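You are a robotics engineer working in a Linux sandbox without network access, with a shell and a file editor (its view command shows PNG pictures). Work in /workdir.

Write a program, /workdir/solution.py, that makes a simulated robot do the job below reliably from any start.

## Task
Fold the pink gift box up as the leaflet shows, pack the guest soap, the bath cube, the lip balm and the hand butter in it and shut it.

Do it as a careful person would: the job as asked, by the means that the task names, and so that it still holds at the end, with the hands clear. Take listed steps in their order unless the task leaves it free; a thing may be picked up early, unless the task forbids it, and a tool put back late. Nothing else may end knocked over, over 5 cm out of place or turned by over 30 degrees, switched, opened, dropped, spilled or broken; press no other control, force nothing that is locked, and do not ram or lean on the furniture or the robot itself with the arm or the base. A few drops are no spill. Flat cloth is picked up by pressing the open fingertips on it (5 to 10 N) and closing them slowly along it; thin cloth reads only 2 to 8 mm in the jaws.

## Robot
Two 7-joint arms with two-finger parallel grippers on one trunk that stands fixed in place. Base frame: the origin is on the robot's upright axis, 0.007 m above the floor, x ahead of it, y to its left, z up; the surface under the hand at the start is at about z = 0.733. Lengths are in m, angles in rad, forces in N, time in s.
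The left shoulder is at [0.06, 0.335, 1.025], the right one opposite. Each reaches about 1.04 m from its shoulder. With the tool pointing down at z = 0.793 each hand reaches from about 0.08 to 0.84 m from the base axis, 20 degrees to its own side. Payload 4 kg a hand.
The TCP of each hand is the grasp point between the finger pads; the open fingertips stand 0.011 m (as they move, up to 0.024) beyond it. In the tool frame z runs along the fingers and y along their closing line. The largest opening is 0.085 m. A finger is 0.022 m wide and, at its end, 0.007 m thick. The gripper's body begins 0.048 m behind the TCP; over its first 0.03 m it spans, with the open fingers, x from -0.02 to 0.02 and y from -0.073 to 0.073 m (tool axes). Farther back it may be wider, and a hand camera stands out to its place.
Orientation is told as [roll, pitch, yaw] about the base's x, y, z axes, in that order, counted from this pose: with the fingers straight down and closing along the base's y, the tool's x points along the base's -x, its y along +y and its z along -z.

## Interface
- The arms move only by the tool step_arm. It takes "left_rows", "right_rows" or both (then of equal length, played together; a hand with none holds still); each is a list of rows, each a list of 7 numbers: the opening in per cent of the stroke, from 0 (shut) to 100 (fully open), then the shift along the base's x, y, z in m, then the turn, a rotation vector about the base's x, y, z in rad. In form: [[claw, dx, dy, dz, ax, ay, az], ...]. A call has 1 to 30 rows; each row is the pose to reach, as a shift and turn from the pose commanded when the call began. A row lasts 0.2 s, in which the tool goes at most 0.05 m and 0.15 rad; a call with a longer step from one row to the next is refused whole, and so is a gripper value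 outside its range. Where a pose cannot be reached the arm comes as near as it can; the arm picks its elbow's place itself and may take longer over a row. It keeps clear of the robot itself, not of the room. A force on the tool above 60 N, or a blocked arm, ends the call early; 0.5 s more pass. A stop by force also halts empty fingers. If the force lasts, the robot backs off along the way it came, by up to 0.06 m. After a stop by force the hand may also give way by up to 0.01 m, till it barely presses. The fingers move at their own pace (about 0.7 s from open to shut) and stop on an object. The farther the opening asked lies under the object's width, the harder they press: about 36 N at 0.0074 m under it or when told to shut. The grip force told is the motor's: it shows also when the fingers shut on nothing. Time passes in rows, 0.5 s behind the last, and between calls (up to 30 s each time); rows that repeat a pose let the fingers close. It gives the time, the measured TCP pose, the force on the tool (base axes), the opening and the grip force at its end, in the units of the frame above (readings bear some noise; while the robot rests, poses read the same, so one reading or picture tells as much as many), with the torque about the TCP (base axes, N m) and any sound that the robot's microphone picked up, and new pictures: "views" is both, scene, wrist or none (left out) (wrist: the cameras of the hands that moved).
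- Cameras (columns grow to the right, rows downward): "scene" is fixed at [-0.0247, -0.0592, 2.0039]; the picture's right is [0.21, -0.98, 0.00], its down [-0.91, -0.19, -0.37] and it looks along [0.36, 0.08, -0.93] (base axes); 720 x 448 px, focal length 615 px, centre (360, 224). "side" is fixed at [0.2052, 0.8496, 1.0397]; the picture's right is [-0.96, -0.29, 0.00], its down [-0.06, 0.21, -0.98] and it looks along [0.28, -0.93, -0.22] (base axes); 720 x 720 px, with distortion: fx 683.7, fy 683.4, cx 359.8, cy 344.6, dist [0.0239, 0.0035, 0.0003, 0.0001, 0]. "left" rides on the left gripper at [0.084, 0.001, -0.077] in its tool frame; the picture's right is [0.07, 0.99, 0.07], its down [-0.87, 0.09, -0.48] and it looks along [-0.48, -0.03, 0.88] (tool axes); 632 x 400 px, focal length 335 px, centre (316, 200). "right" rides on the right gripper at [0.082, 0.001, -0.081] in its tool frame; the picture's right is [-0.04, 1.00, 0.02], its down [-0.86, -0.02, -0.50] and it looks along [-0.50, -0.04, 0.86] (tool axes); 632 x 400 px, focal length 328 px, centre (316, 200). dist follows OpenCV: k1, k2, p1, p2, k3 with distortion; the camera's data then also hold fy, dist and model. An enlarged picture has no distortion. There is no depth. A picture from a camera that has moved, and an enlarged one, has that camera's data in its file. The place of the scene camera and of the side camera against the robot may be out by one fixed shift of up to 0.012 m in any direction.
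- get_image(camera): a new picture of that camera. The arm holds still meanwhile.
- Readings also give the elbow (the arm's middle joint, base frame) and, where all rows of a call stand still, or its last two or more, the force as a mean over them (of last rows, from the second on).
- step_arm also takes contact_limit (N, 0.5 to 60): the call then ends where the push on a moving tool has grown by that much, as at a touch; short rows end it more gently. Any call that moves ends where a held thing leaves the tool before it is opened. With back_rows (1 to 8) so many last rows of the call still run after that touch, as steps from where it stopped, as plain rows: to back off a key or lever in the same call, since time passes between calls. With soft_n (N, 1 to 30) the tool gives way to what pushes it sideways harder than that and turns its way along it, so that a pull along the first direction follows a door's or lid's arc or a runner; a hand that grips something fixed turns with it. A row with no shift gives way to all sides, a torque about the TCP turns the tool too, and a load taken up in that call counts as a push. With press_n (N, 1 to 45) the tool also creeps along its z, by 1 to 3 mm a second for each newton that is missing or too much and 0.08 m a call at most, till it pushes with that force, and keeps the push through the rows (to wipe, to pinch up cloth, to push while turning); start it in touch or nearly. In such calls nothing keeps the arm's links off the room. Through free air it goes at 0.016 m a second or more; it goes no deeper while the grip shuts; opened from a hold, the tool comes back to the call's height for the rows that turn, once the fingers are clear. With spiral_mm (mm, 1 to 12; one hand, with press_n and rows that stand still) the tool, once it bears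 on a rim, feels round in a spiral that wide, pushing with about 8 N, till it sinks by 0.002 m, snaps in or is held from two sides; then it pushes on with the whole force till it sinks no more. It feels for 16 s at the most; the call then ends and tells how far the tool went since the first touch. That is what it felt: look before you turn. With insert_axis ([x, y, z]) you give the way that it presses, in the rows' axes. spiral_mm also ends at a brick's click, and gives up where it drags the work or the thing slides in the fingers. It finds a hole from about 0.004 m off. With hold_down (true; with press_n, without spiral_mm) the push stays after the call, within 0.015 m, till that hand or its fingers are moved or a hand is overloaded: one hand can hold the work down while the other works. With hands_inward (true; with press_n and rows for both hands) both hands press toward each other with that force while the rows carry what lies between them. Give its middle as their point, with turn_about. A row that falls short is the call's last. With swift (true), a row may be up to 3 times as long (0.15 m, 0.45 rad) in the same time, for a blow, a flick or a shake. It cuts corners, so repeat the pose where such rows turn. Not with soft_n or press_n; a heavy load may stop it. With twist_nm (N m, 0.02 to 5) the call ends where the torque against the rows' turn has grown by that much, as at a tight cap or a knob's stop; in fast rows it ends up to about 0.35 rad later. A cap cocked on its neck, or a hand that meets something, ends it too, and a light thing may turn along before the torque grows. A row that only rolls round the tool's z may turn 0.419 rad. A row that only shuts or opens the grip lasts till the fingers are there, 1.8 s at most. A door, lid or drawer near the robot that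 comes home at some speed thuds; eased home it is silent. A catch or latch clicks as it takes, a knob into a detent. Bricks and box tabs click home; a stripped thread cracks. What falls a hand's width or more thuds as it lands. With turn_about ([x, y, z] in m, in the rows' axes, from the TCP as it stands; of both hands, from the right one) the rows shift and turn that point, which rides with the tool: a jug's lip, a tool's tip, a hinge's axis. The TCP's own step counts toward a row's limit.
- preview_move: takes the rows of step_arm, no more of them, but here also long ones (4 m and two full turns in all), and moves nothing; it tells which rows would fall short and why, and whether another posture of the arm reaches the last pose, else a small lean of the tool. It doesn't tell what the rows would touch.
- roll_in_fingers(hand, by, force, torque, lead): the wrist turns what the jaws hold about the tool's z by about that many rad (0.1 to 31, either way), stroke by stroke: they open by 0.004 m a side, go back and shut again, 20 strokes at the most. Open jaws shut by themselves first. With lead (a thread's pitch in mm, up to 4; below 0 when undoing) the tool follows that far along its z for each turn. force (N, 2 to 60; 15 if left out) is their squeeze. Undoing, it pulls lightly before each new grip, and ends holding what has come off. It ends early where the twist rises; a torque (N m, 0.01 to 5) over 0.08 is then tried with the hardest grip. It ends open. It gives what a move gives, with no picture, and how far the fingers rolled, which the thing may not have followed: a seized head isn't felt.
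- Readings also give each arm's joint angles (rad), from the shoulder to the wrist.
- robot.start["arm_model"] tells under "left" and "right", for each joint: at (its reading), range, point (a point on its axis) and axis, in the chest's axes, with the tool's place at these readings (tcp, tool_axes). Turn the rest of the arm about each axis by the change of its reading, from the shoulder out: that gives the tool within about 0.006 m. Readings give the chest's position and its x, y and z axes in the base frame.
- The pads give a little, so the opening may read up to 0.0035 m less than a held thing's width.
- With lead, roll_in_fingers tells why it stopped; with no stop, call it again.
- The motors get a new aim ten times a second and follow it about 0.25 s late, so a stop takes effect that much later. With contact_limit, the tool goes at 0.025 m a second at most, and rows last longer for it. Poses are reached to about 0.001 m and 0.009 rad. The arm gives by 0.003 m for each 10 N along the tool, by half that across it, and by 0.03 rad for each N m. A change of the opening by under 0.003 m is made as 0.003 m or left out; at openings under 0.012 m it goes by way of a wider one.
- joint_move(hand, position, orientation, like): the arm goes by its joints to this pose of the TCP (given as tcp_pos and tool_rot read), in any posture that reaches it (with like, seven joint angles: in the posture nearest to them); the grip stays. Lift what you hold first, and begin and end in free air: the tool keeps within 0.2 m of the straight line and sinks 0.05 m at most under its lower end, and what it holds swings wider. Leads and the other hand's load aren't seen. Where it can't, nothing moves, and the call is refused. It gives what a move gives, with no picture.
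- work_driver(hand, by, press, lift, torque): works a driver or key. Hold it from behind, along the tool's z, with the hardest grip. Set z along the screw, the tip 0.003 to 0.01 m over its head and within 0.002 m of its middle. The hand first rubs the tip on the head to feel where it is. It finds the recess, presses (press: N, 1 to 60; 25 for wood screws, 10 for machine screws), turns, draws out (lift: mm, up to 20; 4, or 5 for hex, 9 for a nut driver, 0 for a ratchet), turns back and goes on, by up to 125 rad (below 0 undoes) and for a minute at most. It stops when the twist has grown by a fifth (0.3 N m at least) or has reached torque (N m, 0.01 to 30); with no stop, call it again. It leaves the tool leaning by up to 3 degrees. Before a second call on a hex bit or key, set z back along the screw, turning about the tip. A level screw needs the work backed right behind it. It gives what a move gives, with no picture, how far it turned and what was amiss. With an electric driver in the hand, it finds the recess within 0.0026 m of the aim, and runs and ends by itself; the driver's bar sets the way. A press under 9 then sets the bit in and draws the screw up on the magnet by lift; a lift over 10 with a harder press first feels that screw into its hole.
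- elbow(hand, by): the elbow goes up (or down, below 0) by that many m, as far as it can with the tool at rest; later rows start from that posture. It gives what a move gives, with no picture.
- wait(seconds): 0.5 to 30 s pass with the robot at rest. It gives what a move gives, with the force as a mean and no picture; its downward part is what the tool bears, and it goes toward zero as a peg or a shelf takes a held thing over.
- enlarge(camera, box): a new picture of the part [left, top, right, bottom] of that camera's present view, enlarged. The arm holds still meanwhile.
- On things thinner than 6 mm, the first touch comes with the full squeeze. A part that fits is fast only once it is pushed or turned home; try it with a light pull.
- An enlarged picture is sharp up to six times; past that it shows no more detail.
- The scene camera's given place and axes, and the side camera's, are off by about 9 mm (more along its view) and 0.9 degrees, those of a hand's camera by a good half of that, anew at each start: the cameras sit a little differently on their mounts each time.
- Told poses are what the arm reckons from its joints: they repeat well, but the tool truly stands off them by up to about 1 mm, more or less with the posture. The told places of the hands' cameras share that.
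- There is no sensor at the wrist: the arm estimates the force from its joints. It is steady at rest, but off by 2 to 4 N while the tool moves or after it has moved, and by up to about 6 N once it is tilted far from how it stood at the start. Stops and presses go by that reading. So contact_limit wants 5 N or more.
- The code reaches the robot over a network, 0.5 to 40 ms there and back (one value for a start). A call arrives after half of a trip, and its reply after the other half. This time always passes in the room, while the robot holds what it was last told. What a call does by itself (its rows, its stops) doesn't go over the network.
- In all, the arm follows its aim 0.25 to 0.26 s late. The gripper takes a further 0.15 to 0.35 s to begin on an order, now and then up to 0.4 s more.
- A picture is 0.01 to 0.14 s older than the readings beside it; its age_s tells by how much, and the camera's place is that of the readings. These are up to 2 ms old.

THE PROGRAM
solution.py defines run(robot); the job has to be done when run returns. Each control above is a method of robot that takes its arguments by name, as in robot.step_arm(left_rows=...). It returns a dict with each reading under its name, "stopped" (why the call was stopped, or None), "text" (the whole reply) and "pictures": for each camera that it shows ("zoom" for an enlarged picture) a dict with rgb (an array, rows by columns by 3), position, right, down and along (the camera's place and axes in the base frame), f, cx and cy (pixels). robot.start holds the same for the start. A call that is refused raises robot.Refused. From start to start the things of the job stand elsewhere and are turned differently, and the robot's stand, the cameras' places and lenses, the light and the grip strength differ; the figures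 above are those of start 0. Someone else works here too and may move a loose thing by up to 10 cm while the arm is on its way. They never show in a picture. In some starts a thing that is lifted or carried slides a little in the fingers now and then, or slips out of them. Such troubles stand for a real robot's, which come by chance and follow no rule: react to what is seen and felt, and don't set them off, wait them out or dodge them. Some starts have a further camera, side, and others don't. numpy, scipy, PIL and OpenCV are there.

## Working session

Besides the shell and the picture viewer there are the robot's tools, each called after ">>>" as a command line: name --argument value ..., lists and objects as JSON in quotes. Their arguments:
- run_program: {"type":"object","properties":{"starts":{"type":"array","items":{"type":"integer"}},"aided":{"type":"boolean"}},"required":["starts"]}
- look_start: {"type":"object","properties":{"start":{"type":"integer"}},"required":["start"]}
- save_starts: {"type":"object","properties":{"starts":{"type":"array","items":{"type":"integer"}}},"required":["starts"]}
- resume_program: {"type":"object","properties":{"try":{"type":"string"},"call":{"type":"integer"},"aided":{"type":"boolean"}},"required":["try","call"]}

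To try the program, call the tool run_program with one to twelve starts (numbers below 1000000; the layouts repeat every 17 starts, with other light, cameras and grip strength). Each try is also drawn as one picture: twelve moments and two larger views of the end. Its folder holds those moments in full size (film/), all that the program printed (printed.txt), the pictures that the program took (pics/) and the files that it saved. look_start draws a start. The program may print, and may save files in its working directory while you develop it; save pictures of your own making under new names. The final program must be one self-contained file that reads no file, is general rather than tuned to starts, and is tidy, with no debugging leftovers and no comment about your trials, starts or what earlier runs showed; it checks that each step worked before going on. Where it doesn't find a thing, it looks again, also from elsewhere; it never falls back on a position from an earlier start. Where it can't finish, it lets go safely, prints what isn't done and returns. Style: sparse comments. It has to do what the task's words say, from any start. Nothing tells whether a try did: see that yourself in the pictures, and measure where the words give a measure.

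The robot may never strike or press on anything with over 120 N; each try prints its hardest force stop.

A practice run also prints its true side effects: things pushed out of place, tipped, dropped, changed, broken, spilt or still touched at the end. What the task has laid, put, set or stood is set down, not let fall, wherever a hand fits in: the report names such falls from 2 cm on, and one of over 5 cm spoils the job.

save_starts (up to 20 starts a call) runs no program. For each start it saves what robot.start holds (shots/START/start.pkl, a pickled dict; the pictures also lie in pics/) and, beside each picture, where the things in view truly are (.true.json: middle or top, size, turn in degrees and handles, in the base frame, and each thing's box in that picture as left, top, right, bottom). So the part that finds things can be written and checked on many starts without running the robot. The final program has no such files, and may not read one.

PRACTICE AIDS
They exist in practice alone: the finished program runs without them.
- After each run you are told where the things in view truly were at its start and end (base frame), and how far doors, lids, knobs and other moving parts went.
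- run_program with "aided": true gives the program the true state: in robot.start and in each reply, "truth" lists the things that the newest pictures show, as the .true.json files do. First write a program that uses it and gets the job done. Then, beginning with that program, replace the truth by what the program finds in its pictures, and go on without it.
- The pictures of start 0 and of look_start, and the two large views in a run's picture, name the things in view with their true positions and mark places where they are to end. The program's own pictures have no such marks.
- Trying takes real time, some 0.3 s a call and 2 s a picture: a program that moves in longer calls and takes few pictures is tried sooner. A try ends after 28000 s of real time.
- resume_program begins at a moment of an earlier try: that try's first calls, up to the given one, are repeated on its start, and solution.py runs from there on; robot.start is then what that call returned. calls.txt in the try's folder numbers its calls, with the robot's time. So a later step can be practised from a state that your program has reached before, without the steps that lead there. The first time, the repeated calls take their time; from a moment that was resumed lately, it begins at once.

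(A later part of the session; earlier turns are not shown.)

```bash
cd /workdir/dev && cat b_eyes.py
```

```text
TAB_SLOTS = [np.add([(-2, -11), (-2, 11), (2, 11), (2, -11)], (x, y)) for x in (-83.7, 83.7) for y in (-28.6, 28.6)]


def draw_blank():
    """Which panel lies where on the flat blank, in cells of half a mm from (-220, -120)."""
    cells = np.full((800, 880), -1, np.int32)
    for i, (*_, outline) in enumerate(PANELS.values()):
        cv2.fillPoly(cells, [np.int32(np.add(outline, (220, 120)) * 2)], i)
    return cv2.fillPoly(cells, np.int32(np.add(TAB_SLOTS, (220, 120)) * 2), -1)


BLANK = draw_blank()


def panel_at(places):
    column, row = np.moveaxis(np.clip((places + (220, 120)) * 2, 0, (879, 799)).astype(int), -1, 0)
    return BLANK[row, column]


def make_marks():
    """Points round all panels and slots: their panel, place and outward direction, and which are on cuts or slots."""
    loops = [(i, outline, False) for i, (*_, outline) in enumerate(PANELS.values())]
    loops += [(0, outline, True) for outline in TAB_SLOTS]
    marks = []
    for panel, loop, slot in loops:
        for a, b in zip(np.array(loop), np.roll(loop, -1, 0)):
            length = np.linalg.norm(b - a)
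            out = vec(b[1] - a[1], a[0] - b[0]) / length
            for place in np.linspace(a, b, 2 * int(np.ceil(length / 7)) + 1)[1::2]:
                cut = panel_at(place + out) < 0
                marks.append((panel, (*(place if cut else place + out), 0), (*out, 0), cut, slot))
    return SimpleNamespace(**dict(zip(('panel', 'place', 'out', 'cut', 'slot'), map(np.array, zip(*marks)))))


MARKS = make_marks()


def panel_frames(box):
    """For each panel, the 4x4 matrix from the middle layer of the flat blank to the base frame."""
    frames = {'table': np.eye(4)}
    frames['table'][:3] = np.c_[rot(z=box['yaw']), (box['x'], box['y'], box['z'] + CARD / 2)]
    for name, (parent, point, axis, _) in PANELS.items():
        turn, point = rot(*vec(*axis) * box[name]), vec(*point, 0)
        frames[name] = frames[parent] @ np.vstack([np.c_[turn, point - turn @ point], (0, 0, 0, 1)])
    return np.array([frames[name] for name in PANELS])


def box_distance(a, b):
    return np.hypot(a['x'] - b['x'], a['y'] - b['y']) + 2 * abs(a['yaw'] - b['yaw'])


def carried(frames, points):
    return np.einsum('nij,nj->ni', frames[:, :3, :3], points) + frames[:, :3, 3]


def first_hit(frames, eye, points):
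    """How far behind each point the line of sight first meets the card."""
    start = np.einsum('kji,kj->ki', frames[:, :3, :3], eye - frames[:, :3, 3])[:, None]
    distance = np.linalg.norm(points - eye, axis=1)
    way = (points - eye) / distance[:, None] @ frames[:, :3, :3]
    run = (vec(-1.4, 1.4)[:, None, None] - start[..., 2]) / (way[..., 2] + 1e-12)
    hit = panel_at(start[..., :2] + run[..., None] * way[..., :2]) == np.arange(len(frames))[:, None]
    return np.where(hit & (run > 0), run, np.inf).min((0, 1)) - distance


class View:
    """A picture with its camera, corrected by `trim`, and the balls that stand for the hands in it."""

    def __init__(self, camera, picture, trim, balls):
        self.camera, self.picture, self.balls = camera, picture, balls
        self.rgb = cv2.GaussianBlur(np.float32(picture['rgb']), (0, 0), .7)
        red, green, blue = cv2.split(self.rgb)
        glare = np.clip((red - 235) / 15, 0, 1)
        self.pink = red - green - np.maximum(0, green - blue - 35 * glare) + 20 * glare
        self.middle = vec(picture['cx'], picture['cy']) - .5
        self.mount(trim)

    def mount(self, trim):
        axes = np.array([self.picture[k] for k in ('right', 'down', 'along')])
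        self.eye = 1000 * vec(*self.picture['position']) + trim[:3] @ axes
        self.axes = rot(*trim[3:6]) @ axes
        self.focal = self.picture['f'] * (1 + trim[6] / 100)

    def project(self, points):
        seen = (points - self.eye) @ self.axes.T
        return self.middle + self.focal * seen[..., :2] / np.maximum(seen[..., 2:], 1)

    def sight(self, pixels):
        return (pixels - self.middle) / self.focal @ self.axes[:2] + self.axes[2]

    def on_level(self, pixels, z):
        rays = self.sight(pixels)
        return self.eye[:2] + rays[:, :2] * (z - self.eye[2]) / rays[:, 2:]

    def shows(self, points):
        """Whether the points lie in the picture, with no hand in front of them."""
        pixels = self.project(points)
        way, to_ball = points - self.eye, self.balls[:, :3] - self.eye
        along, square = way @ to_ball.T, (way ** 2).sum(1)[:, None]
        part = np.clip(along / square, 0, 1)
        clear = (to_ball ** 2).sum(1) - 2 * part * along + part ** 2 * square > self.balls[:, 3] ** 2
        return clear.all(1) & (pixels > 4).all(1) & (pixels < vec(*self.pink.shape[::-1]) - 5).all(1)

    def sample(self, image, pixels, border=cv2.BORDER_CONSTANT):
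        return cv2.remap(image, np.float32(pixels), None, cv2.INTER_LINEAR, borderMode=border)

    def edges(self, frames, panels=None):
        """The marks at which this view should show pink giving way to the table or to a cut edge."""
        chosen = np.isin(MARKS.panel, [i for i, name in enumerate(PANELS) if panels is None or name in panels])
        own = frames[MARKS.panel]
        facing = np.einsum('ni,ni->n', own[:, :3, 2], self.eye - own[:, :3, 3])
        local = MARKS.place + np.outer(np.sign(facing), (0, 0, CARD / 2))
        i = np.flatnonzero(chosen & (abs(facing) > 2) & self.shows(carried(own, local)))
        own, local, out = own[i], local[i], MARKS.out[i]
        points = carried(own, local)
        pixels = self.project(points)
        normal = (self.project(carried(own, local + np.cross(out, (0, 0, 1)))) - pixels)[:, ::-1] * (1, -1)
        normal /= np.linalg.norm(normal, axis=1)[:, None] + 1e-9
        slope = ((self.project(carried(own, local + out)) - pixels) * normal).sum(1)
        normal *= np.sign(slope)[:, None]
        rim = ((self.project(carried(own, local * (1, 1, -1))) - pixels) * normal).sum(1).clip(0) * MARKS.cut[i]
        scale = self.focal / ((points - self.eye) @ self.axes[2])
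        across = normal @ self.axes[:2] / scale[:, None]

        def hit(outward):
            return first_hit(frames, self.eye, points + across * np.reshape(outward, (-1, 1)))

        bare = np.isinf(hit(rim + .7 + .5 * scale)) & np.isinf(hit(rim + 3.5))
        striped = (MARKS.slot[i] | (rim > 2)) & (hit(2) > 1) & (abs(slope) > .15)
        keep = (hit(0) > -2) & np.isfinite(hit(-2.5 - scale * ~MARKS.cut[i])) & (bare | striped)
        found = dict(panel=MARKS.panel[i], local=local, points=points, pixels=pixels, normal=normal, scale=scale)
        return SimpleNamespace(**{key: value[keep] for key, value in found.items()})

    def cover(self, frames):
        """How much more pink than table lies within the box's silhouette."""
        rows, columns = np.mgrid[6:self.pink.shape[0]:12, 6:self.pink.shape[1]:12].reshape(2, -1)
        inside = np.isfinite(first_hit(frames, self.eye, self.eye + self.sight(np.c_[columns, rows])))
        return np.clip(self.pink[rows, columns] / 20, -1, 1) @ inside

    def misses(self, edges, reach):
        """How many pixels outward of each edge the pink truly ends; infinite if not within `reach` mm."""
        if not len(edges.scale):
            return np.zeros(0)
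        limit = np.minimum(1.5 + reach * edges.scale, 45)
        steps = np.arange(-int(limit.max()) - 2, int(limit.max()) + 3)
        pixels = edges.pixels[:, None] + steps[:, None] * edges.normal[:, None]
        line = self.sample(self.pink, pixels, cv2.BORDER_REPLICATE)
        inside, outside, drop = line[:, :-4], line[:, 4:], line[:, :-2] - line[:, 2:]
        before, here, after = drop[:, :-2], drop[:, 1:-1], drop[:, 2:]
        ends = (here >= before) & (here > after) & (inside - outside > 12) & (outside < .5 * inside) & (inside > -8)
        miss = steps[2:-2] + (after - before) / np.maximum(2 * (2 * here - before - after), 1e-6)
        miss = np.where(ends & (abs(miss) < limit[:, None]), miss, np.inf)
        return miss[np.arange(len(miss)), abs(miss).argmin(1)]


def with_children(names):
    names = set(names)
    for name, (parent, *_) in PANELS.items():
        if parent in names:
            names.add(name)
    return names


def agreement(views, box, reach):
    """How many of the box's edge points are seen where they should be, and how many there are."""
    frames = panel_frames(box)
    misses = np.concatenate([view.misses(view.edges(frames), reach) for view in views])
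    return np.isfinite(misses).sum(), len(misses)


def fit_box(views, box, leeway, panels=None, reaches=(16, 12, 8, 5, 3, 2), trims=None):
    """Fits the values named in `leeway`, and the cameras' `trims` if given, to the edges in the views."""
    box, trims = dict(box), trims or {}
    spread = np.r_[list(leeway.values()), [4, 4, 5, .5, .5, .5, 1] * len(trims)]
    total = np.concatenate([np.zeros(len(leeway)), *trims.values()])
    for reach in reaches:
        frames = panel_frames(box)
        nudged = [panel_frames({**box, name: box[name] + .1}) for name in leeway]
        rows, misses, noise, width = [], [], [], []
        for view in views:
            edges = view.edges(frames, panels)
            miss = view.misses(edges, reach)
            moved = [view.project(carried(other[edges.panel], edges.local)) for other in nudged]
            for camera in trims:
                for nudge in np.eye(7) * .1 * (camera == view.camera):
                    view.mount(trims[view.camera] + nudge)
                    moved.append(view.project(edges.points))
            found = np.isfinite(miss)
            rows.append(10 * ((np.array(moved) - edges.pixels) * edges.normal).sum(2).T[found])
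            misses.append(miss[found])
            noise.append(2 * np.hypot(1, edges.scale[found]))
            width.append(.5 + reach / 4 * edges.scale[found])
        rows, misses, noise, width = map(np.concatenate, (rows, misses, noise, width))
        change = np.zeros(len(total))
        for _ in range(4):
            weighted = rows.T / (noise ** 2 * (1 + ((misses - rows @ change) / width) ** 2))
            change = np.linalg.solve(weighted @ rows + np.diag(spread ** -2.), weighted @ misses - total / spread ** 2)
        total += change
        for name, by in zip(leeway, change):
            box[name] += by
        for trim, by in zip(trims.values(), change[len(leeway):].reshape(-1, 7)):
            trim += by
        for view in views if trims else ():
            view.mount(trims[view.camera])
    return box


def match(views, box):
    seen, total = agreement(views, box, 1.5)
    return seen / (total + 10)


def likeness(views, box):
    seen, total = agreement(views, box, 2.)
    return seen - .4 * total + .4 * sum(view.cover(panel_frames(box)) for view in views)


def scan_crease(views, box, name):
    """The angle of this crease that the views bear out best, with a leaning to the expected one."""
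    angles = span(*{'floor': (0, 40, 2), 'back wall': (0, 120, 2), 'lid': (-21, 96, 3)}.get(name, (-52, 140, 4)))
    return max(angles, key=lambda a: likeness(views, {**box, name: a}) - .15 * abs(a - box[name]))


def track_box(views, box, folded):
    """Follows the box from where it was last seen; `folded` holds the creases that moved and their likely angles."""
    box = {**box, **folded}
    pose = {'x': 8, 'y': 8, 'yaw': 3}
    box = fit_box(views, box, pose, set(PANELS) - with_children(folded))
    for name in PANELS:
        if name in folded:
            box[name] = scan_crease(views, box, name)
    angles = {name: 8 if name in folded else 3 for name in PANELS if name != 'floor' or name in folded}
    return fit_box(views, box, {**pose, **angles}, reaches=(8, 5, 3, 2, 2))


def search_box(views, box, reach, turn):
    """The place and yaw, out of a wide range, at which most of the card falls on pink."""
    cell, margin, size = 8, 36, 2 * (reach // 8) + 1
    steps = cell * (np.arange(size + 2 * margin) - size // 2 - margin)
    origin = vec(box['x'], box['y'], box['z'] + CARD / 2)
    grid = origin + np.stack(np.meshgrid(steps, steps, cell * np.arange(29), indexing='ij'), -1)
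    pink = sum(view.sample(np.clip(view.pink / 12, -1, 1), view.project(grid).reshape(len(steps), -1, 2))
               for view in views).reshape(grid.shape[:3])
    found = []
    for yaw in box['yaw'] + span(-turn, turn, 4):
        points = carried(panel_frames({**box, 'yaw': yaw})[MARKS.panel], MARKS.place - 5 * MARKS.out)[::3]
        cells = np.rint((points - origin) / cell + (margin, margin, 0)).astype(int).clip(0)
        score = sum(pink[i:i + size, j:j + size, k] for i, j, k in cells)
        x, y = origin[:2] + steps[margin + np.array(np.unravel_index(score.argmax(), score.shape))]
        found.append((score.max(), x, y, yaw))
    return {**box, **dict(zip(('x', 'y', 'yaw'), max(found)[1:]))}


def free_table(views, box):
    """A function that tells how far places lie within the free part of the table; outside it is below 0."""
    corner, cell = vec(0, -500), 4
    grid = np.dstack([corner + cell * np.dstack(np.mgrid[:240, :350]), np.full((240, 350), box['z'])])
    under_blank = panel_at(((grid - (box['x'], box['y'], 0)) @ rot(z=box['yaw']))[..., :2]) >= 0
    free = cv2.dilate(np.uint8(under_blank), np.ones((3, 3), np.uint8))
    for view in views:
        edges = view.edges(panel_frames(box))
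        if len(edges.scale) > 30:
            red, _, blue = cv2.split(view.rgb)
            tint = (blue - red) / (blue + red + 20)
            table = np.median(view.sample(tint, [edges.pixels + 15 * edges.normal * edges.scale[:, None]]))
            shown = view.shows(grid.reshape(-1, 3)).reshape(free.shape)
            free |= shown & (view.sample(tint, view.project(grid)) > .7 * table - .025)
    for operation, size in ((cv2.MORPH_CLOSE, 3), (cv2.MORPH_OPEN, 15)):
        free = cv2.morphologyEx(free, operation, np.ones((size, size), np.uint8))
    room = cell * (cv2.distanceTransform(free, cv2.DIST_L2, 5) - cv2.distanceTransform(1 - free, cv2.DIST_L2, 5))
    return lambda places: room[tuple(np.clip(np.rint((places - corner) / cell), 0, (239, 349)).astype(int).T)]


def footprint(outline, height):
    place, (a, b), angle = cv2.minAreaRect(outline)
    return SimpleNamespace(place=vec(*place), outline=outline, height=height, length=max(a, b), width=min(a, b),
                           yaw=angle + 90 * (a > b))


def spot_gifts(view, name, table, least_share=.3):
    """The footprints of whatever has this gift's colour and about its size, the likeliest first."""
    gift = GIFTS[name]
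    hue, saturation, value = cv2.split(cv2.cvtColor(view.rgb / 255, cv2.COLOR_RGB2HSV))
    least = np.interp(hue, (10, 22), (.8, gift.saturation))
    mask = np.uint8((abs(hue - gift.hue) < gift.hue_range) & (saturation > least) & (saturation * value > .04))
    mask = cv2.morphologyEx(cv2.medianBlur(mask, 3), cv2.MORPH_CLOSE, np.ones((5, 5), np.uint8))
    length, width, _ = gift.size
    found = []
    for contour in cv2.findContours(mask, cv2.RETR_EXTERNAL, cv2.CHAIN_APPROX_NONE)[0]:
        hull = cv2.convexHull(contour)[:, 0]
        if cv2.contourArea(hull) < 30 or view.sight(hull)[:, 2].max() > -.2:
            continue
        layers = [np.float32(view.on_level(hull, table + z)) for z in gift.colour_heights]
        area, outline = cv2.intersectConvexConvex(*layers)
        share = area / (length * width * (np.pi / 4 if gift.is_round else 1))
        if least_share < share < 1.8:
            spot = footprint(outline, gift.size[2])
            spot.mask = cv2.fillConvexPoly(np.zeros_like(mask), hull, 1) & mask
            spot.off_hue = abs(np.median(hue[spot.mask > 0]) - gift.hue)
            spot.is_round = area < .87 * spot.length * spot.width
            spot.lies_flat = share > .7 and spot.width / spot.length > .83 * width / length
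            spot.doubt = spot.off_hue / gift.hue_range - min(share, .8)
            found.append(spot)
    return sorted(found, key=lambda spot: spot.doubt)


def fit_tumbled(name, views, masks, place, table):
    """The footprint, if any, of the gift on whichever face explains the masks of its colour."""
    gift = GIFTS[name]
    rim = [polar(1, a) for a in range(0, 360, 20)] if gift.is_round else list(product((-1, 1), repeat=2))
    layers = ((1, (0, 1)), (.95, (-1, 0))) if gift.is_round else ((1, (-1, 1)),)
    coloured, *bare = [np.multiply([(scale * x, scale * y, z) for x, y in rim for z in levels], gift.size) / 2
                       for scale, levels in layers]

    def drawn(view, turn, middle):
        image = np.zeros_like(masks[0])
        in_front = bare if turn[:, 2] @ (view.eye - middle) < 0 else []
        for part, colour in zip([coloured, *in_front], (1, 0)):
            pixels = np.int32(np.rint(view.project(middle + part @ turn.T)))
            cv2.fillConvexPoly(image, cv2.convexHull(pixels), colour)
        return image

    def aligned(view, mask, turn):
        middle = vec(*place, table + 2 + abs(turn[2]) @ gift.size / 2)
        for _ in range(2):
            image = drawn(view, turn, middle)
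            if image.any() and mask.any():
                seen, expected = view.on_level([cv2.findNonZero(i).mean((0, 1)) for i in (mask, image)], middle[2])
                middle[:2] += seen - expected
        return middle, drawn(view, turn, middle)

    def settled(turn):
        middles, images = map(np.array, zip(*[aligned(view, mask, turn) for view, mask in zip(views, masks)]))
        middle = np.average(middles, 0, [cv2.countNonZero(mask) + 1 for mask in masks])
        overlap = np.count_nonzero(images & masks) / (np.count_nonzero(images | masks) + 1)
        return overlap, middle + np.vstack([coloured, *bare]) @ turn.T

    tilts = [rot(), rot(90), rot(-90) if gift.is_round else rot(y=90)]
    overlap, corners = max((settled(rot(z=yaw) @ tilt) for tilt in tilts for yaw in range(0, 180, 6)),
                           key=lambda fit: fit[0])
    return [footprint(cv2.convexHull(np.float32(corners[:, :2])), np.ptp(corners[:, 2]))] if overlap > .5 else []


def spot_upturned(view, name, table, place, reach, least_contrast):
    """The footprint, if any, of a tin that lies on its lid near this place, by the pale disc of its base."""
    if not GIFTS[name].is_round:
        return []
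    diameter, _, height = GIFTS[name].size
    rim = np.array([(*polar(diameter / 2, a), 0) for a in range(0, 360, 15)])
    steps = span(-reach, reach, 2)
    middles = vec(*place, table + 2 + height) + list(product(steps, steps, [0]))
    pale = view.rgb.min(2) - view.pink.clip(0)
    inside, outside = (view.sample(pale, view.project(middles[:, None] + r * rim), cv2.BORDER_REPLICATE)
                       for r in (.75, 1.15))
    contrast = np.percentile(inside - outside, 15, axis=1)
    best = (contrast >= .7 * contrast.max()) & (np.linalg.norm(middles - middles[contrast.argmax()], axis=1) < 10)
    if contrast.max() < least_contrast:
        return []
    return [footprint(cv2.convexHull(np.float32(middles[best, :2].mean(0) + rim[:, :2])), height)]


def hand_balls(aim, whole):
    """Rows of x, y, z and radius that cover the fingers, and with `whole` also the hand and forearm."""
    tip, half = tip_offset(aim[6]), aim[6] / 2
    balls = [(0, s * (half + y), tip - z, r) for s in (-1, 1)
             for y, z, r in ((4, 8, 15), (8, 25, 18), (14, 45, 24), (24, 70, 28))]
    if whole:
        balls += [(0, 0, -90, 48), (0, 0, -150, 55), (0, 0, -220, 55), (0, 0, -290, 60), (75, 0, -100, 45)]
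    place, axes = tool_pose(aim)
    return np.array([(*(place + axes @ ball[:3]), ball[3]) for ball in balls])
```

```bash
cd /workdir/dev && sed -n 1,420p c_job.py
```

```text
class Job:
    def __init__(self, robot):
        self.robot = robot
        self.arms = Arms(robot)
        self.trims = {camera: np.zeros(7) for camera in CAMERAS}
        self.box = {'x': 450., 'y': 150., 'z': 740., 'yaw': -90., **dict.fromkeys(PANELS, 0.)}
        self.pincher = None
        self.stowed = {}

    @property
    def origin(self):
        return vec(self.box['x'], self.box['y'], self.box['z'])

    def at(self, hand, x, y, z, out=0., back=0., spin=0., gap=0., point=(0, 0, 0), box=None):
        """The aim that puts `point` (from the fingertips, hand upright) at a place in the box frame.

        x and the lean `out` count toward the hand's own side; `spin` turns its camera inward.
        """
        s, box = SIDE[hand], box or self.box
        tip = vec(s * x, y, z) - rot(-back, s * out) @ (vec(*point) * (s, 1, 1))
        frame = rot(z=box['yaw'])
        lean = frame @ vec(s * out, back, 0)
        return np.r_[frame @ tip + (box['x'], box['y'], box['z']), lean[:2], box['yaw'] + 90 - s * spin, gap]

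    def shifted(self, hand, x=0., y=0., z=0., gap=None):
        aim = self.arms.aim[hand].copy()
        aim[:3] += rot(z=self.box['yaw']) @ vec(SIDE[hand] * x, y, z)
        if gap is not None:
            aim[6] = gap
        return aim

    def in_box_frame(self, point):
        return (point - self.origin) @ rot(z=self.box['yaw'])

    def tip(self, hand):
        return self.in_box_frame(self.arms.measured(hand)[:3])

    def go(self, hand, *aims, **options):
        self.both(**{hand: aims}, **options)

    def both(self, **options):
        ways = {h: options.pop(h) for h in SIDE if h in options}
        stop = self.arms.move(ways, **options)
        check(not stop, f'an arm was stopped: {stop}')

    def hover(self, hand, *aims, **options):
        """Goes to a last aim that lies in free air, and makes up for any shortfall on the way."""
        self.go(hand, *aims, hold=1, **options)
        if np.linalg.norm((self.arms.measured(hand) - aims[-1])[:6]) > 1.5:
            self.arms.aim[hand] = self.arms.measured(hand)
            self.go(hand, aims[-1], **options)

    def lookout(self, hand, box=None):
        return self.at(hand, 170, -10, 175, 42, 0, 90, 60, box=box)

    def stand_back(self, hand, *way):
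        self.hover(hand, *way, self.lookout(hand))

    def side_view(self, hand, z):
        """The aim from which the hand's camera sees the whole box with its lid, slantwise from the side."""
        return self.at(hand, 180, -10, z, 72, 0, 90, 85)

    def press(self, hand, x, y, force, out=35, back=0, step=10):
        self.go(hand, self.at(hand, x, y, CARD + 2.5 - .42 * force, out, back), step=step)

    def touch(self, hand, aim):
        """Lowers the hand toward the aim till it meets something; gives the height of its fingertips."""
        stop = self.arms.move({hand: aim}, step=2.5, contact_limit=6)
        check('force' in (stop or ''), 'the table was not felt where the cameras show it')
        return self.arms.measured(hand)[2]

    def let_go(self):
        """Opens what is gripped, and draws both hands out and away from the box."""
        self.pincher = None
        for hand in sorted(SIDE, key=self.arms.grips):
            aim = self.arms.measured(hand)
            if aim[2] < self.box['z'] + 165 or SIDE[hand] * self.tip(hand)[0] < 140:
                if self.arms.grips(hand):
                    aim[6] = min(85, self.arms.gap(hand) + 18)
                    self.arms.move({hand: aim}, hold=3)
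                out = raised(aim, 4) - np.r_[80 * tool_pose(aim)[1][:, 2], 0, 0, 0, 0]
                way = [raised(aim, 4), out, raised(out, max(0, self.box['z'] + 150 - out[2]))]
                self.arms.move({hand: way}, step=25)
                self.arms.move({hand: self.shifted(hand, x=max(0, 170 - SIDE[hand] * self.tip(hand)[0]))})
                self.arms.move({hand: self.lookout(hand, self.squared())})

    def attempt(self, step, *arguments, creases=(), tries=3):
        """Does the step; after a failure lets go, looks how the `creases` stand and does it again."""
        for _ in range(tries - 1):
            try:
                return step(*arguments)
            except Failed as trouble:
                self.let_go()
                if 'reach' in str(trouble):
                    self.limber_right_arm()
                self.look({name: self.box[name] for name in creases})
        return step(*arguments)

    def views(self, *cameras):
        self.arms.wait(.5)
        aims = {h: self.arms.measured(h, np.r_[self.arms.aim[h][:6], self.arms.gap(h)]) for h in SIDE}
        return [View(camera, self.robot.get_image(camera=camera)['pictures'][camera], self.trims[camera],
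                     np.vstack([hand_balls(aims[h], h != camera) for h in SIDE])) for camera in cameras]

    def look(self, folded=None):
        """Finds the box anew, with the creases in `folded` near the angles given; tells how far it has moved."""
        folded, before = folded or {}, self.box
        views = self.views(*SIDE)
        box = track_box(views, before, folded)
        if match(views, box) < .7:
            views += self.views('scene')
            guesses = [search_box(views, {**before, **folded}, *scope) for scope in ((16, 0), (144, 40))]
            found = [box] + [track_box(views, guess, folded) for guess in guesses]
            box = max(found, key=lambda other: likeness(views, other))
        check(match(views, box) > .45, 'the box does not look as it should')
        self.box = box
        return box_distance(box, before)

    def squared(self):
        return {**self.box, 'x': max(390, self.box['x']), 'yaw': np.clip(self.box['yaw'], -102, -82)}

    def park(self, middle):
        """Takes the hands to both sides of this y, where their cameras overlook the table."""
        aims = {h: vec(410, middle - 300 * s, 1000, 0, -45 * s, -90 * s, 85) for h, s in SIDE.items()}
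        for hand in sorted(SIDE, key=lambda h: SIDE[h] * (aims[h][1] - self.arms.aim[h][1])):
            if self.arms.reading[hand + '_joint angles'][6] < 0:
                self.arms.unwind(hand, aims[hand])
            else:
                self.go(hand, aims[hand])

    def sight_blank(self):
        """Searches all the table for the flat blank; gives the views if it is found."""
        views = self.views(*CAMERAS)
        trims = {camera: trim.copy() for camera, trim in self.trims.items()}
        box = fit_box(views, search_box(views, {**self.box, 'yaw': -90}, 360, 180),
                      {'x': 20, 'y': 20, 'z': 6, 'yaw': 5}, reaches=(25, 16, 10, 6, 4, 2), trims=trims)
        if match(views, box) < .65:
            return []
        self.box, self.trims = box, trims
        return views

    def find_blank(self):
        for middle in (170, 20, 270):
            self.park(middle)
            views = self.sight_blank()
            if views:
                self.both(**{h: self.lookout(h, self.squared()) for h in SIDE})
                return views + self.sight_blank()
        raise Failed('the flat box was not found')

    def place_blank(self):
        """Slides the blank to where both arms reach it well and nothing is in their way."""
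        room = free_table(self.find_blank(), self.box)
        outline = np.vstack([MARKS.place[MARKS.cut][::2, :2], HAND_ROOM])

        def bother(box):
            space = room(outline @ rot(z=-box['yaw'])[:2, :2] + (box['x'], box['y'])).min()
            ease = min(reach_margin(aim[0], self.at(*aim, box=box)) for aim in HARDEST_AIMS) if space > -20 else -50
            return (3 * max(0, 16 - space) + max(0, 25 - ease) + .1 * max(0, box['y'] - 200)
                    + .4 * abs(box['yaw'] + 92) + max(0, abs(box['yaw'] + 92) - 8) - .3 * min(space, 30))

        near = [{**self.box, 'x': self.box['x'] + x, 'y': self.box['y'] + y, 'yaw': yaw}
                for x, y, yaw in product(span(-72, 72, 6), span(-72, 72, 12), span(-100, -84, 4))]
        goal = min(near, key=lambda box: bother(box) + .03 * box_distance(box, self.box))
        for _ in range(3):
            self.attempt(self.push_blank, goal)
            if box_distance(self.box, goal) < 16:
                break
        check(abs(self.box['yaw'] - goal['yaw']) < 15, 'the flat box could not be turned square')

    def push_blank(self, goal):
        """Feels the table's height in two opposite notches of the blank, and slides that along between the hands."""
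        diagonal = 1 if self.box['yaw'] < -110 else -1

        def in_notch(hand, room, z, box=None):
            return self.at(hand, 147.5 + room, diagonal * SIDE[hand] * (62 + room), z + 1, 0, 8, 90, box=box)

        for _ in range(3):
            self.both(**{h: in_notch(h, 8, 80) for h in SIDE})
            before = self.box
            self.sight_blank()
            if box_distance(self.box, before) < 25:
                break
        self.both(**{h: in_notch(h, 8, 20) for h in SIDE}, step=25)
        felt = {h: self.touch(h, in_notch(h, 8, -22)) - in_notch(h, 8, 0)[2] for h in SIDE}
        check(abs(felt['left'] - felt['right']) < 3, 'the hands felt the table at different heights')
        way = [{**self.box, **{key: self.box[key] + part * (goal[key] - self.box[key]) for key in ('x', 'y', 'yaw')}}
               for part in np.linspace(0, 1, 9)]
        self.both(**{h: [in_notch(h, 2.5, felt[h], box) for box in way] for h in SIDE}, step=12, hold=1)
        self.box = {**way[-1], 'z': self.box['z'] + np.mean(list(felt.values()))}
        self.both(**{h: [in_notch(h, 8, 6), in_notch(h, 8, 50), self.lookout(h)] for h in SIDE})
        views = self.views(*CAMERAS)
        self.box = fit_box(views, search_box(views, self.box, 120, 60), {'x': 20, 'y': 20, 'yaw': 5}, trims=self.trims)

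    def trim_cameras(self):
        """Finds how the cameras sit on their mounts, from views of the flat blank with the hands turned three ways."""
        views = self.views(*CAMERAS)
        for hand in SIDE:
            for y, spin in ((-10, 0), (110, 180)):
                aims = [self.at(hand, 70, y, 140, out, 0, spin, 60) for out in (10, 20, 30, 40)]
                self.arms.move({hand: max(aims, key=lambda aim: min(40, reach_margin(hand, aim)))})
                views += self.views(hand)
            self.stand_back(hand)
        trims = {camera: trim.copy() for camera, trim in self.trims.items()}
        box = fit_box(views, {**self.box, **dict.fromkeys(PANELS, 0.)}, {'x': 20, 'y': 20, 'yaw': 5}, trims=trims)
        check(match(views, box) > .75, 'the views of the flat box do not agree')
        self.box, self.trims = box, trims

    def front_edge(self, angle, bite, above=0.):
        """The right hand's aim with the inner edge of a pad against the blank's front edge."""
        y, z = polar(165.4 - bite, angle)
        return self.at('right', 30, 54 - y, z + above - .3, 0, -7, 90, 30, point=(0, -15, 0))

    def feel_table(self):
        self.go('right', self.front_edge(0, -9, 10), step=25)
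        return self.touch('right', self.front_edge(0, -9, -12)) - self.origin[2] - 2.6

    def break_back_crease(self):
        """Lifts the front half by its edge, so that it stays a little off the table."""
        self.both(left=self.at('left', 0, 84, 40, 35, 8), right=self.front_edge(0, -9, 50))
        check(self.look() < 12, 'the box was moved')
        table = self.feel_table()
        self.go('left', self.at('left', 0, 84, 12, 35, 8), step=20)
        self.press('left', 0, 84, 22, back=8)
        self.go('right', self.front_edge(0, -8, table), self.front_edge(0, 10, table), step=5)
        self.go('right', *[self.front_edge(a, 10, table) for a in (1, 3, *span(6, 46, 5))], step=15)
        self.arms.wait(2.5)
        self.go('right', *[self.front_edge(a, b) for a, b in ((38, 10), (30, 9), (24, 6), (22, -14))], step=15)
        self.hover('right', self.at('right', 30, -125, 70, self.off_trunk(), -15, 180))
        self.look({'floor': 16})
        check(self.box['floor'] > 9, 'its front half did not come off the table')

    def off_trunk(self):
        """How far the right hand leans out before the box, so that its arm clears the robot's trunk."""
        return np.interp(self.box['y'], (170, 330), (0, 25))

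    def behind_wall(self, end, angle, radius, x, out, lean):
        """The right hand's aim with its fingertips on the outside of the front (end -1) or back (1) wall."""
        y, z = vec(54, 1.5) + polar(radius, angle) + polar(finger_standoff(end, angle + lean), angle - 90)
        return self.at('right', x, end * y, z, out, end * lean, 90 if end > 0 else 180)

    def overfold_wall(self, end, x, out, lean, goal):
        """Presses a wall that lies at 128 degrees on to `goal` and lets its crease set."""
        angle = 128.
        for _ in range(20):
            force = np.linalg.norm(self.arms.force('right'))
            y, z = polar(np.clip(min(.9 * (goal - angle), .6 * (30 - force)), 0, 12), angle + 88)
            self.go('right', self.shifted('right', y=end * y, z=z), step=6)
            y, z = self.tip('right')[1:] * (end, 1) - (54, 1.5)
            radius = np.hypot(y, z)
            angle = np.degrees(np.arctan2(z, y) + np.arcsin(finger_standoff(end, goal + lean) / radius))
            if angle > goal - 1:
                break
        self.go('right', self.behind_wall(end, goal + 5, radius, x, out, lean))
        self.arms.wait(7)

    def lift_front_wall(self):
        """Presses the floor down again while the front wall rests on a fingertip, and lifts that on."""
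        def under(angle, bite):
            y, z = polar(57.4 - bite, angle)
            return self.at('right', 30, -54 - y, z, self.off_trunk(), -22, 180, point=(0, 11, 12))

        self.go('right', under(26, -22), under(25, 8), step=15)
        self.go('left', self.at('left', 0, 84, 45, 35), self.at('left', 30, 15, 40, 35), step=25)
        self.press('left', 30, 15, 28, step=6)
        self.go('right', *[under(a, np.interp(a, (25, 50), (10, 6))) for a in span(25, 60, 8)], step=8)
        self.box.update({'floor': 0., 'back wall': self.box['floor']})
        self.look({'front wall': 54})
        check(self.box['front wall'] > 35, 'the front wall slid off the finger')

    def raise_front_wall(self):
        self.break_back_crease()
        self.lift_front_wall()
        out = self.off_trunk()
        arc = [self.behind_wall(-1, a, 46, 30, out, 22) for a in span(65, 128, 10)]
        self.go('right', *arc, step=10)
        self.overfold_wall(-1, 30, out, 22, 147)
        self.go('right', *arc[:2:-1], self.at('right', 30, -88, 52, out, -18, 180), step=10)
        self.stand_back('right', self.shifted('right', z=60))
        self.pin_left_side()
        self.box.update({hand + ' front ear': -12. for hand in SIDE})
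        self.look({'front wall': 86})
        check(self.box['front wall'] > 70, 'the front wall does not stay up')

    def pin_left_side(self):
        self.go('left', self.shifted('left', z=30), self.at('left', 138, 0, 20, 42))
        self.press('left', 138, 0, 32, 42)

    def raise_back_wall(self):
        def flap(angle, x=52):
            return self.behind_wall(1, angle, 184, x, 55, 0)

        if self.tip('left')[2] > 20:
            self.pin_left_side()
        self.go('right', flap(32, 105), flap(8, 105))
        rise = [flap(a) for a in span(8, 130, 7)]
        slide = [self.behind_wall(1, a, r, 0, 26, 18) for a, r in ((130, 184), (127, 100), (126, 45))]
        self.go('right', *rise, step=24)
        self.go('right', *slide, step=20)
        self.overfold_wall(1, 0, 26, 18, 150)
        self.go('right', *slide[::-1], step=15)
        self.go('right', *rise[:7:-1], step=24)
        self.stand_back('right', self.shifted('right', x=120))
        self.stand_back('left', self.shifted('left', z=80))
        self.box.update({hand + ' back ear': -20. for hand in SIDE})
        self.look({'back wall': 88})
        check(self.box['back wall'] > 75, 'the back wall does not stay up')

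    def pinch_front_wall(self, hand, z=22):
        """Has this hand hold the box by its front wall, in place of the other."""
        if self.pincher == hand:
            return
        self.let_front_wall_go()
        y = -54 - 35 / np.tan(np.radians(self.box['front wall']))
        self.hover(hand, self.at(hand, 75, y, 85, 28, 0, 90, 30))
        check(self.look() < 10, 'the box was moved')
        self.go(hand, self.at(hand, 40, y, z, 28, 0, 90, 30), step=20)
        self.go(hand, self.at(hand, 40, -54, z, 28, 0, 90, 0), hold=4)
        self.go(hand, self.shifted(hand, z=-2))
        check(self.arms.grips(hand), 'the front wall is not between the fingers')
        self.pincher, self.box['front wall'] = hand, 90.
        self.look()

    def let_front_wall_go(self):
        hand, self.pincher = self.pincher, None
        if hand:
            self.go(hand, self.shifted(hand, z=3, gap=30), hold=3)
            self.stand_back(hand, self.at(hand, 70, -54, 85, 28, 0, 90, 30),
                            self.at(hand, 130, -54, 130, 35, 0, 90, 30))
            self.look()

    def fold_front_ear(self, hand):
        arc = [self.at(hand, *(vec(87.5, -54) + polar(40, a)), 22, 8, np.interp(a, (-65, 30), (10, 0)))
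               for a in span(-65, 140, 15)]
        self.go(hand, self.at(hand, 130, -80, 100, 8, 10), raised(arc[0], 50))
        self.go(hand, *arc, step=15)
        self.arms.wait(6)
        self.go(hand, *arc[:7:-1], step=15)
        self.go(hand, self.shifted(hand, x=15, z=60))

    def fold_back_ear(self, hand):
        push = [self.at(hand, *(vec(87.5, 55) + polar(42, -a)), np.interp(a, (0, 50), (18, 22)), 52, 5,
                        point=(-6.5, -11, 0)) for a in span(-70, 50, 15)]
        self.go(hand, self.at(hand, 175, 30, 50, 48), self.at(hand, 162, 114, 34, 52, 5), push[0])
        self.go(hand, *push, self.at(hand, 110, 21, 17, 48, -8), step=15)
        arc = [self.at(hand, *(vec(87.5, 54) + polar(38, -a)), 16, out, -14)
               for a, out in ((70, 40), (90, 25), (110, 15), (130, 10), (143, 10))]
        self.go(hand, *arc, step=12)
        self.arms.wait(6)
        self.go(hand, *arc[::-1], self.at(hand, 120, 15, 16, 40, -14), step=15)
        self.stand_back(hand, self.at(hand, 190, 0, 60, 40))

    def fold_ears(self, hand):
        ears = {hand + ' front ear': self.fold_front_ear, hand + ' back ear': self.fold_back_ear}
        self.pinch_front_wall(OTHER[hand])
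        for ear, fold in ears.items():
            if self.box[ear] < 70:
                fold(hand)
        self.stand_back(hand)
        self.look({'back wall': 80, **dict.fromkeys(ears, 92)})
        check(min(self.box[ear] for ear in ears) > 70, f'the {hand} ears do not stay folded')

    def right_back_wall(self, hand):
        """Stands the back wall upright again with the tuck flap between the open fingers."""
        def fork(y, x=52):
            return self.at(hand, x, y, 184, 55, 0, 90, 80)

        self.pinch_front_wall(OTHER[hand])
        now = self.on_lid(0, 0, 22)[0]
        self.go(hand, fork(now, 150), fork(now, 100))
        self.go(hand, fork(now), fork(-12), step=20)
        self.arms.wait(3)
        self.go(hand, fork(20), step=8)
        self.go(hand, fork(80), fork(90), fork(94), fork(97), step=25)
        self.stand_back(hand, fork(75), fork(75, 150))
        self.look({'back wall': 88})
        check(80 < self.box['back wall'] < 100, 'the back wall does not stand upright')

    def finger(self, hand, place, out, gap):
        """The aim that puts the back of the inner finger at this x and z."""
        return self.at(hand, place[0], -6, place[1], out, 0, 0, gap, point=(-gap / 2 - 8, 0, 0))

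    def sweep(self, hand, start, end, gap):
        return [self.finger(hand, WALL_FOOT + polar(101, a), 42, gap) for a in span(start, end, 8)]

    def lift_side(self, hand):
        """Gets a finger under the side panel; while that lies flat, the other hand tips the box up."""
        holder = OTHER[hand]
        if self.box[hand + ' outer wall'] < 25:
            self.pinch_front_wall(holder)
            grip = self.arms.aim[holder].copy()
            self.both(**{hand: [self.finger(hand, (232, 75), 42, 0), self.finger(hand, (226, 25), 42, 0)],
                         holder: [grip, self.at(holder, 40, -54, 35, 37, 0, 90)]})
            self.go(hand, self.finger(hand, (194, 25), 42, 0), step=15)
            self.go(holder, grip)
        else:
            self.go(hand, self.finger(hand, (225, 130), 35, 0), self.finger(hand, (220, 30), 42, 0))
        self.go(hand, *self.sweep(hand, 15, 45, 0), step=15)
        self.box.update({hand + ' wall top': 6., hand + ' inner wall': 6.})
        self.look({hand + ' outer wall': 42})
        check(self.box[hand + ' outer wall'] > 25, f'the finger did not get under the {hand} side')

    def crease_side(self, hand):
        self.lift_side(hand)
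        self.go(hand, *self.sweep(hand, 45, 93, 0), *self.sweep(hand, 85, 30, 0), step=15)
        self.stand_back(hand, self.finger(hand, (220, 70), 35, 0), self.finger(hand, (220, 130), 35, 0))
        self.box.update({hand + ' wall top': 1., hand + ' inner wall': 1.})
        self.look({hand + ' outer wall': 38})

    def jaws(self, hand, z, gap, out):
        """The aim with the outer pad against the side wall."""
        return self.at(hand, 93, -6, z + 37, out, gap=gap, point=(gap / 2, 0, 37))

    def roll_side(self, hand):
        """Rolls the side over the ears and draws its inner wall up to the slots."""
        self.lift_side(hand)
        self.go(hand, *self.sweep(hand, 45, 88, 32), step=15)
        over = ((105, 41, 36), (120, 39, 30), (140, 37, 24), (160, 34, 16), (184, 32, 10))
```

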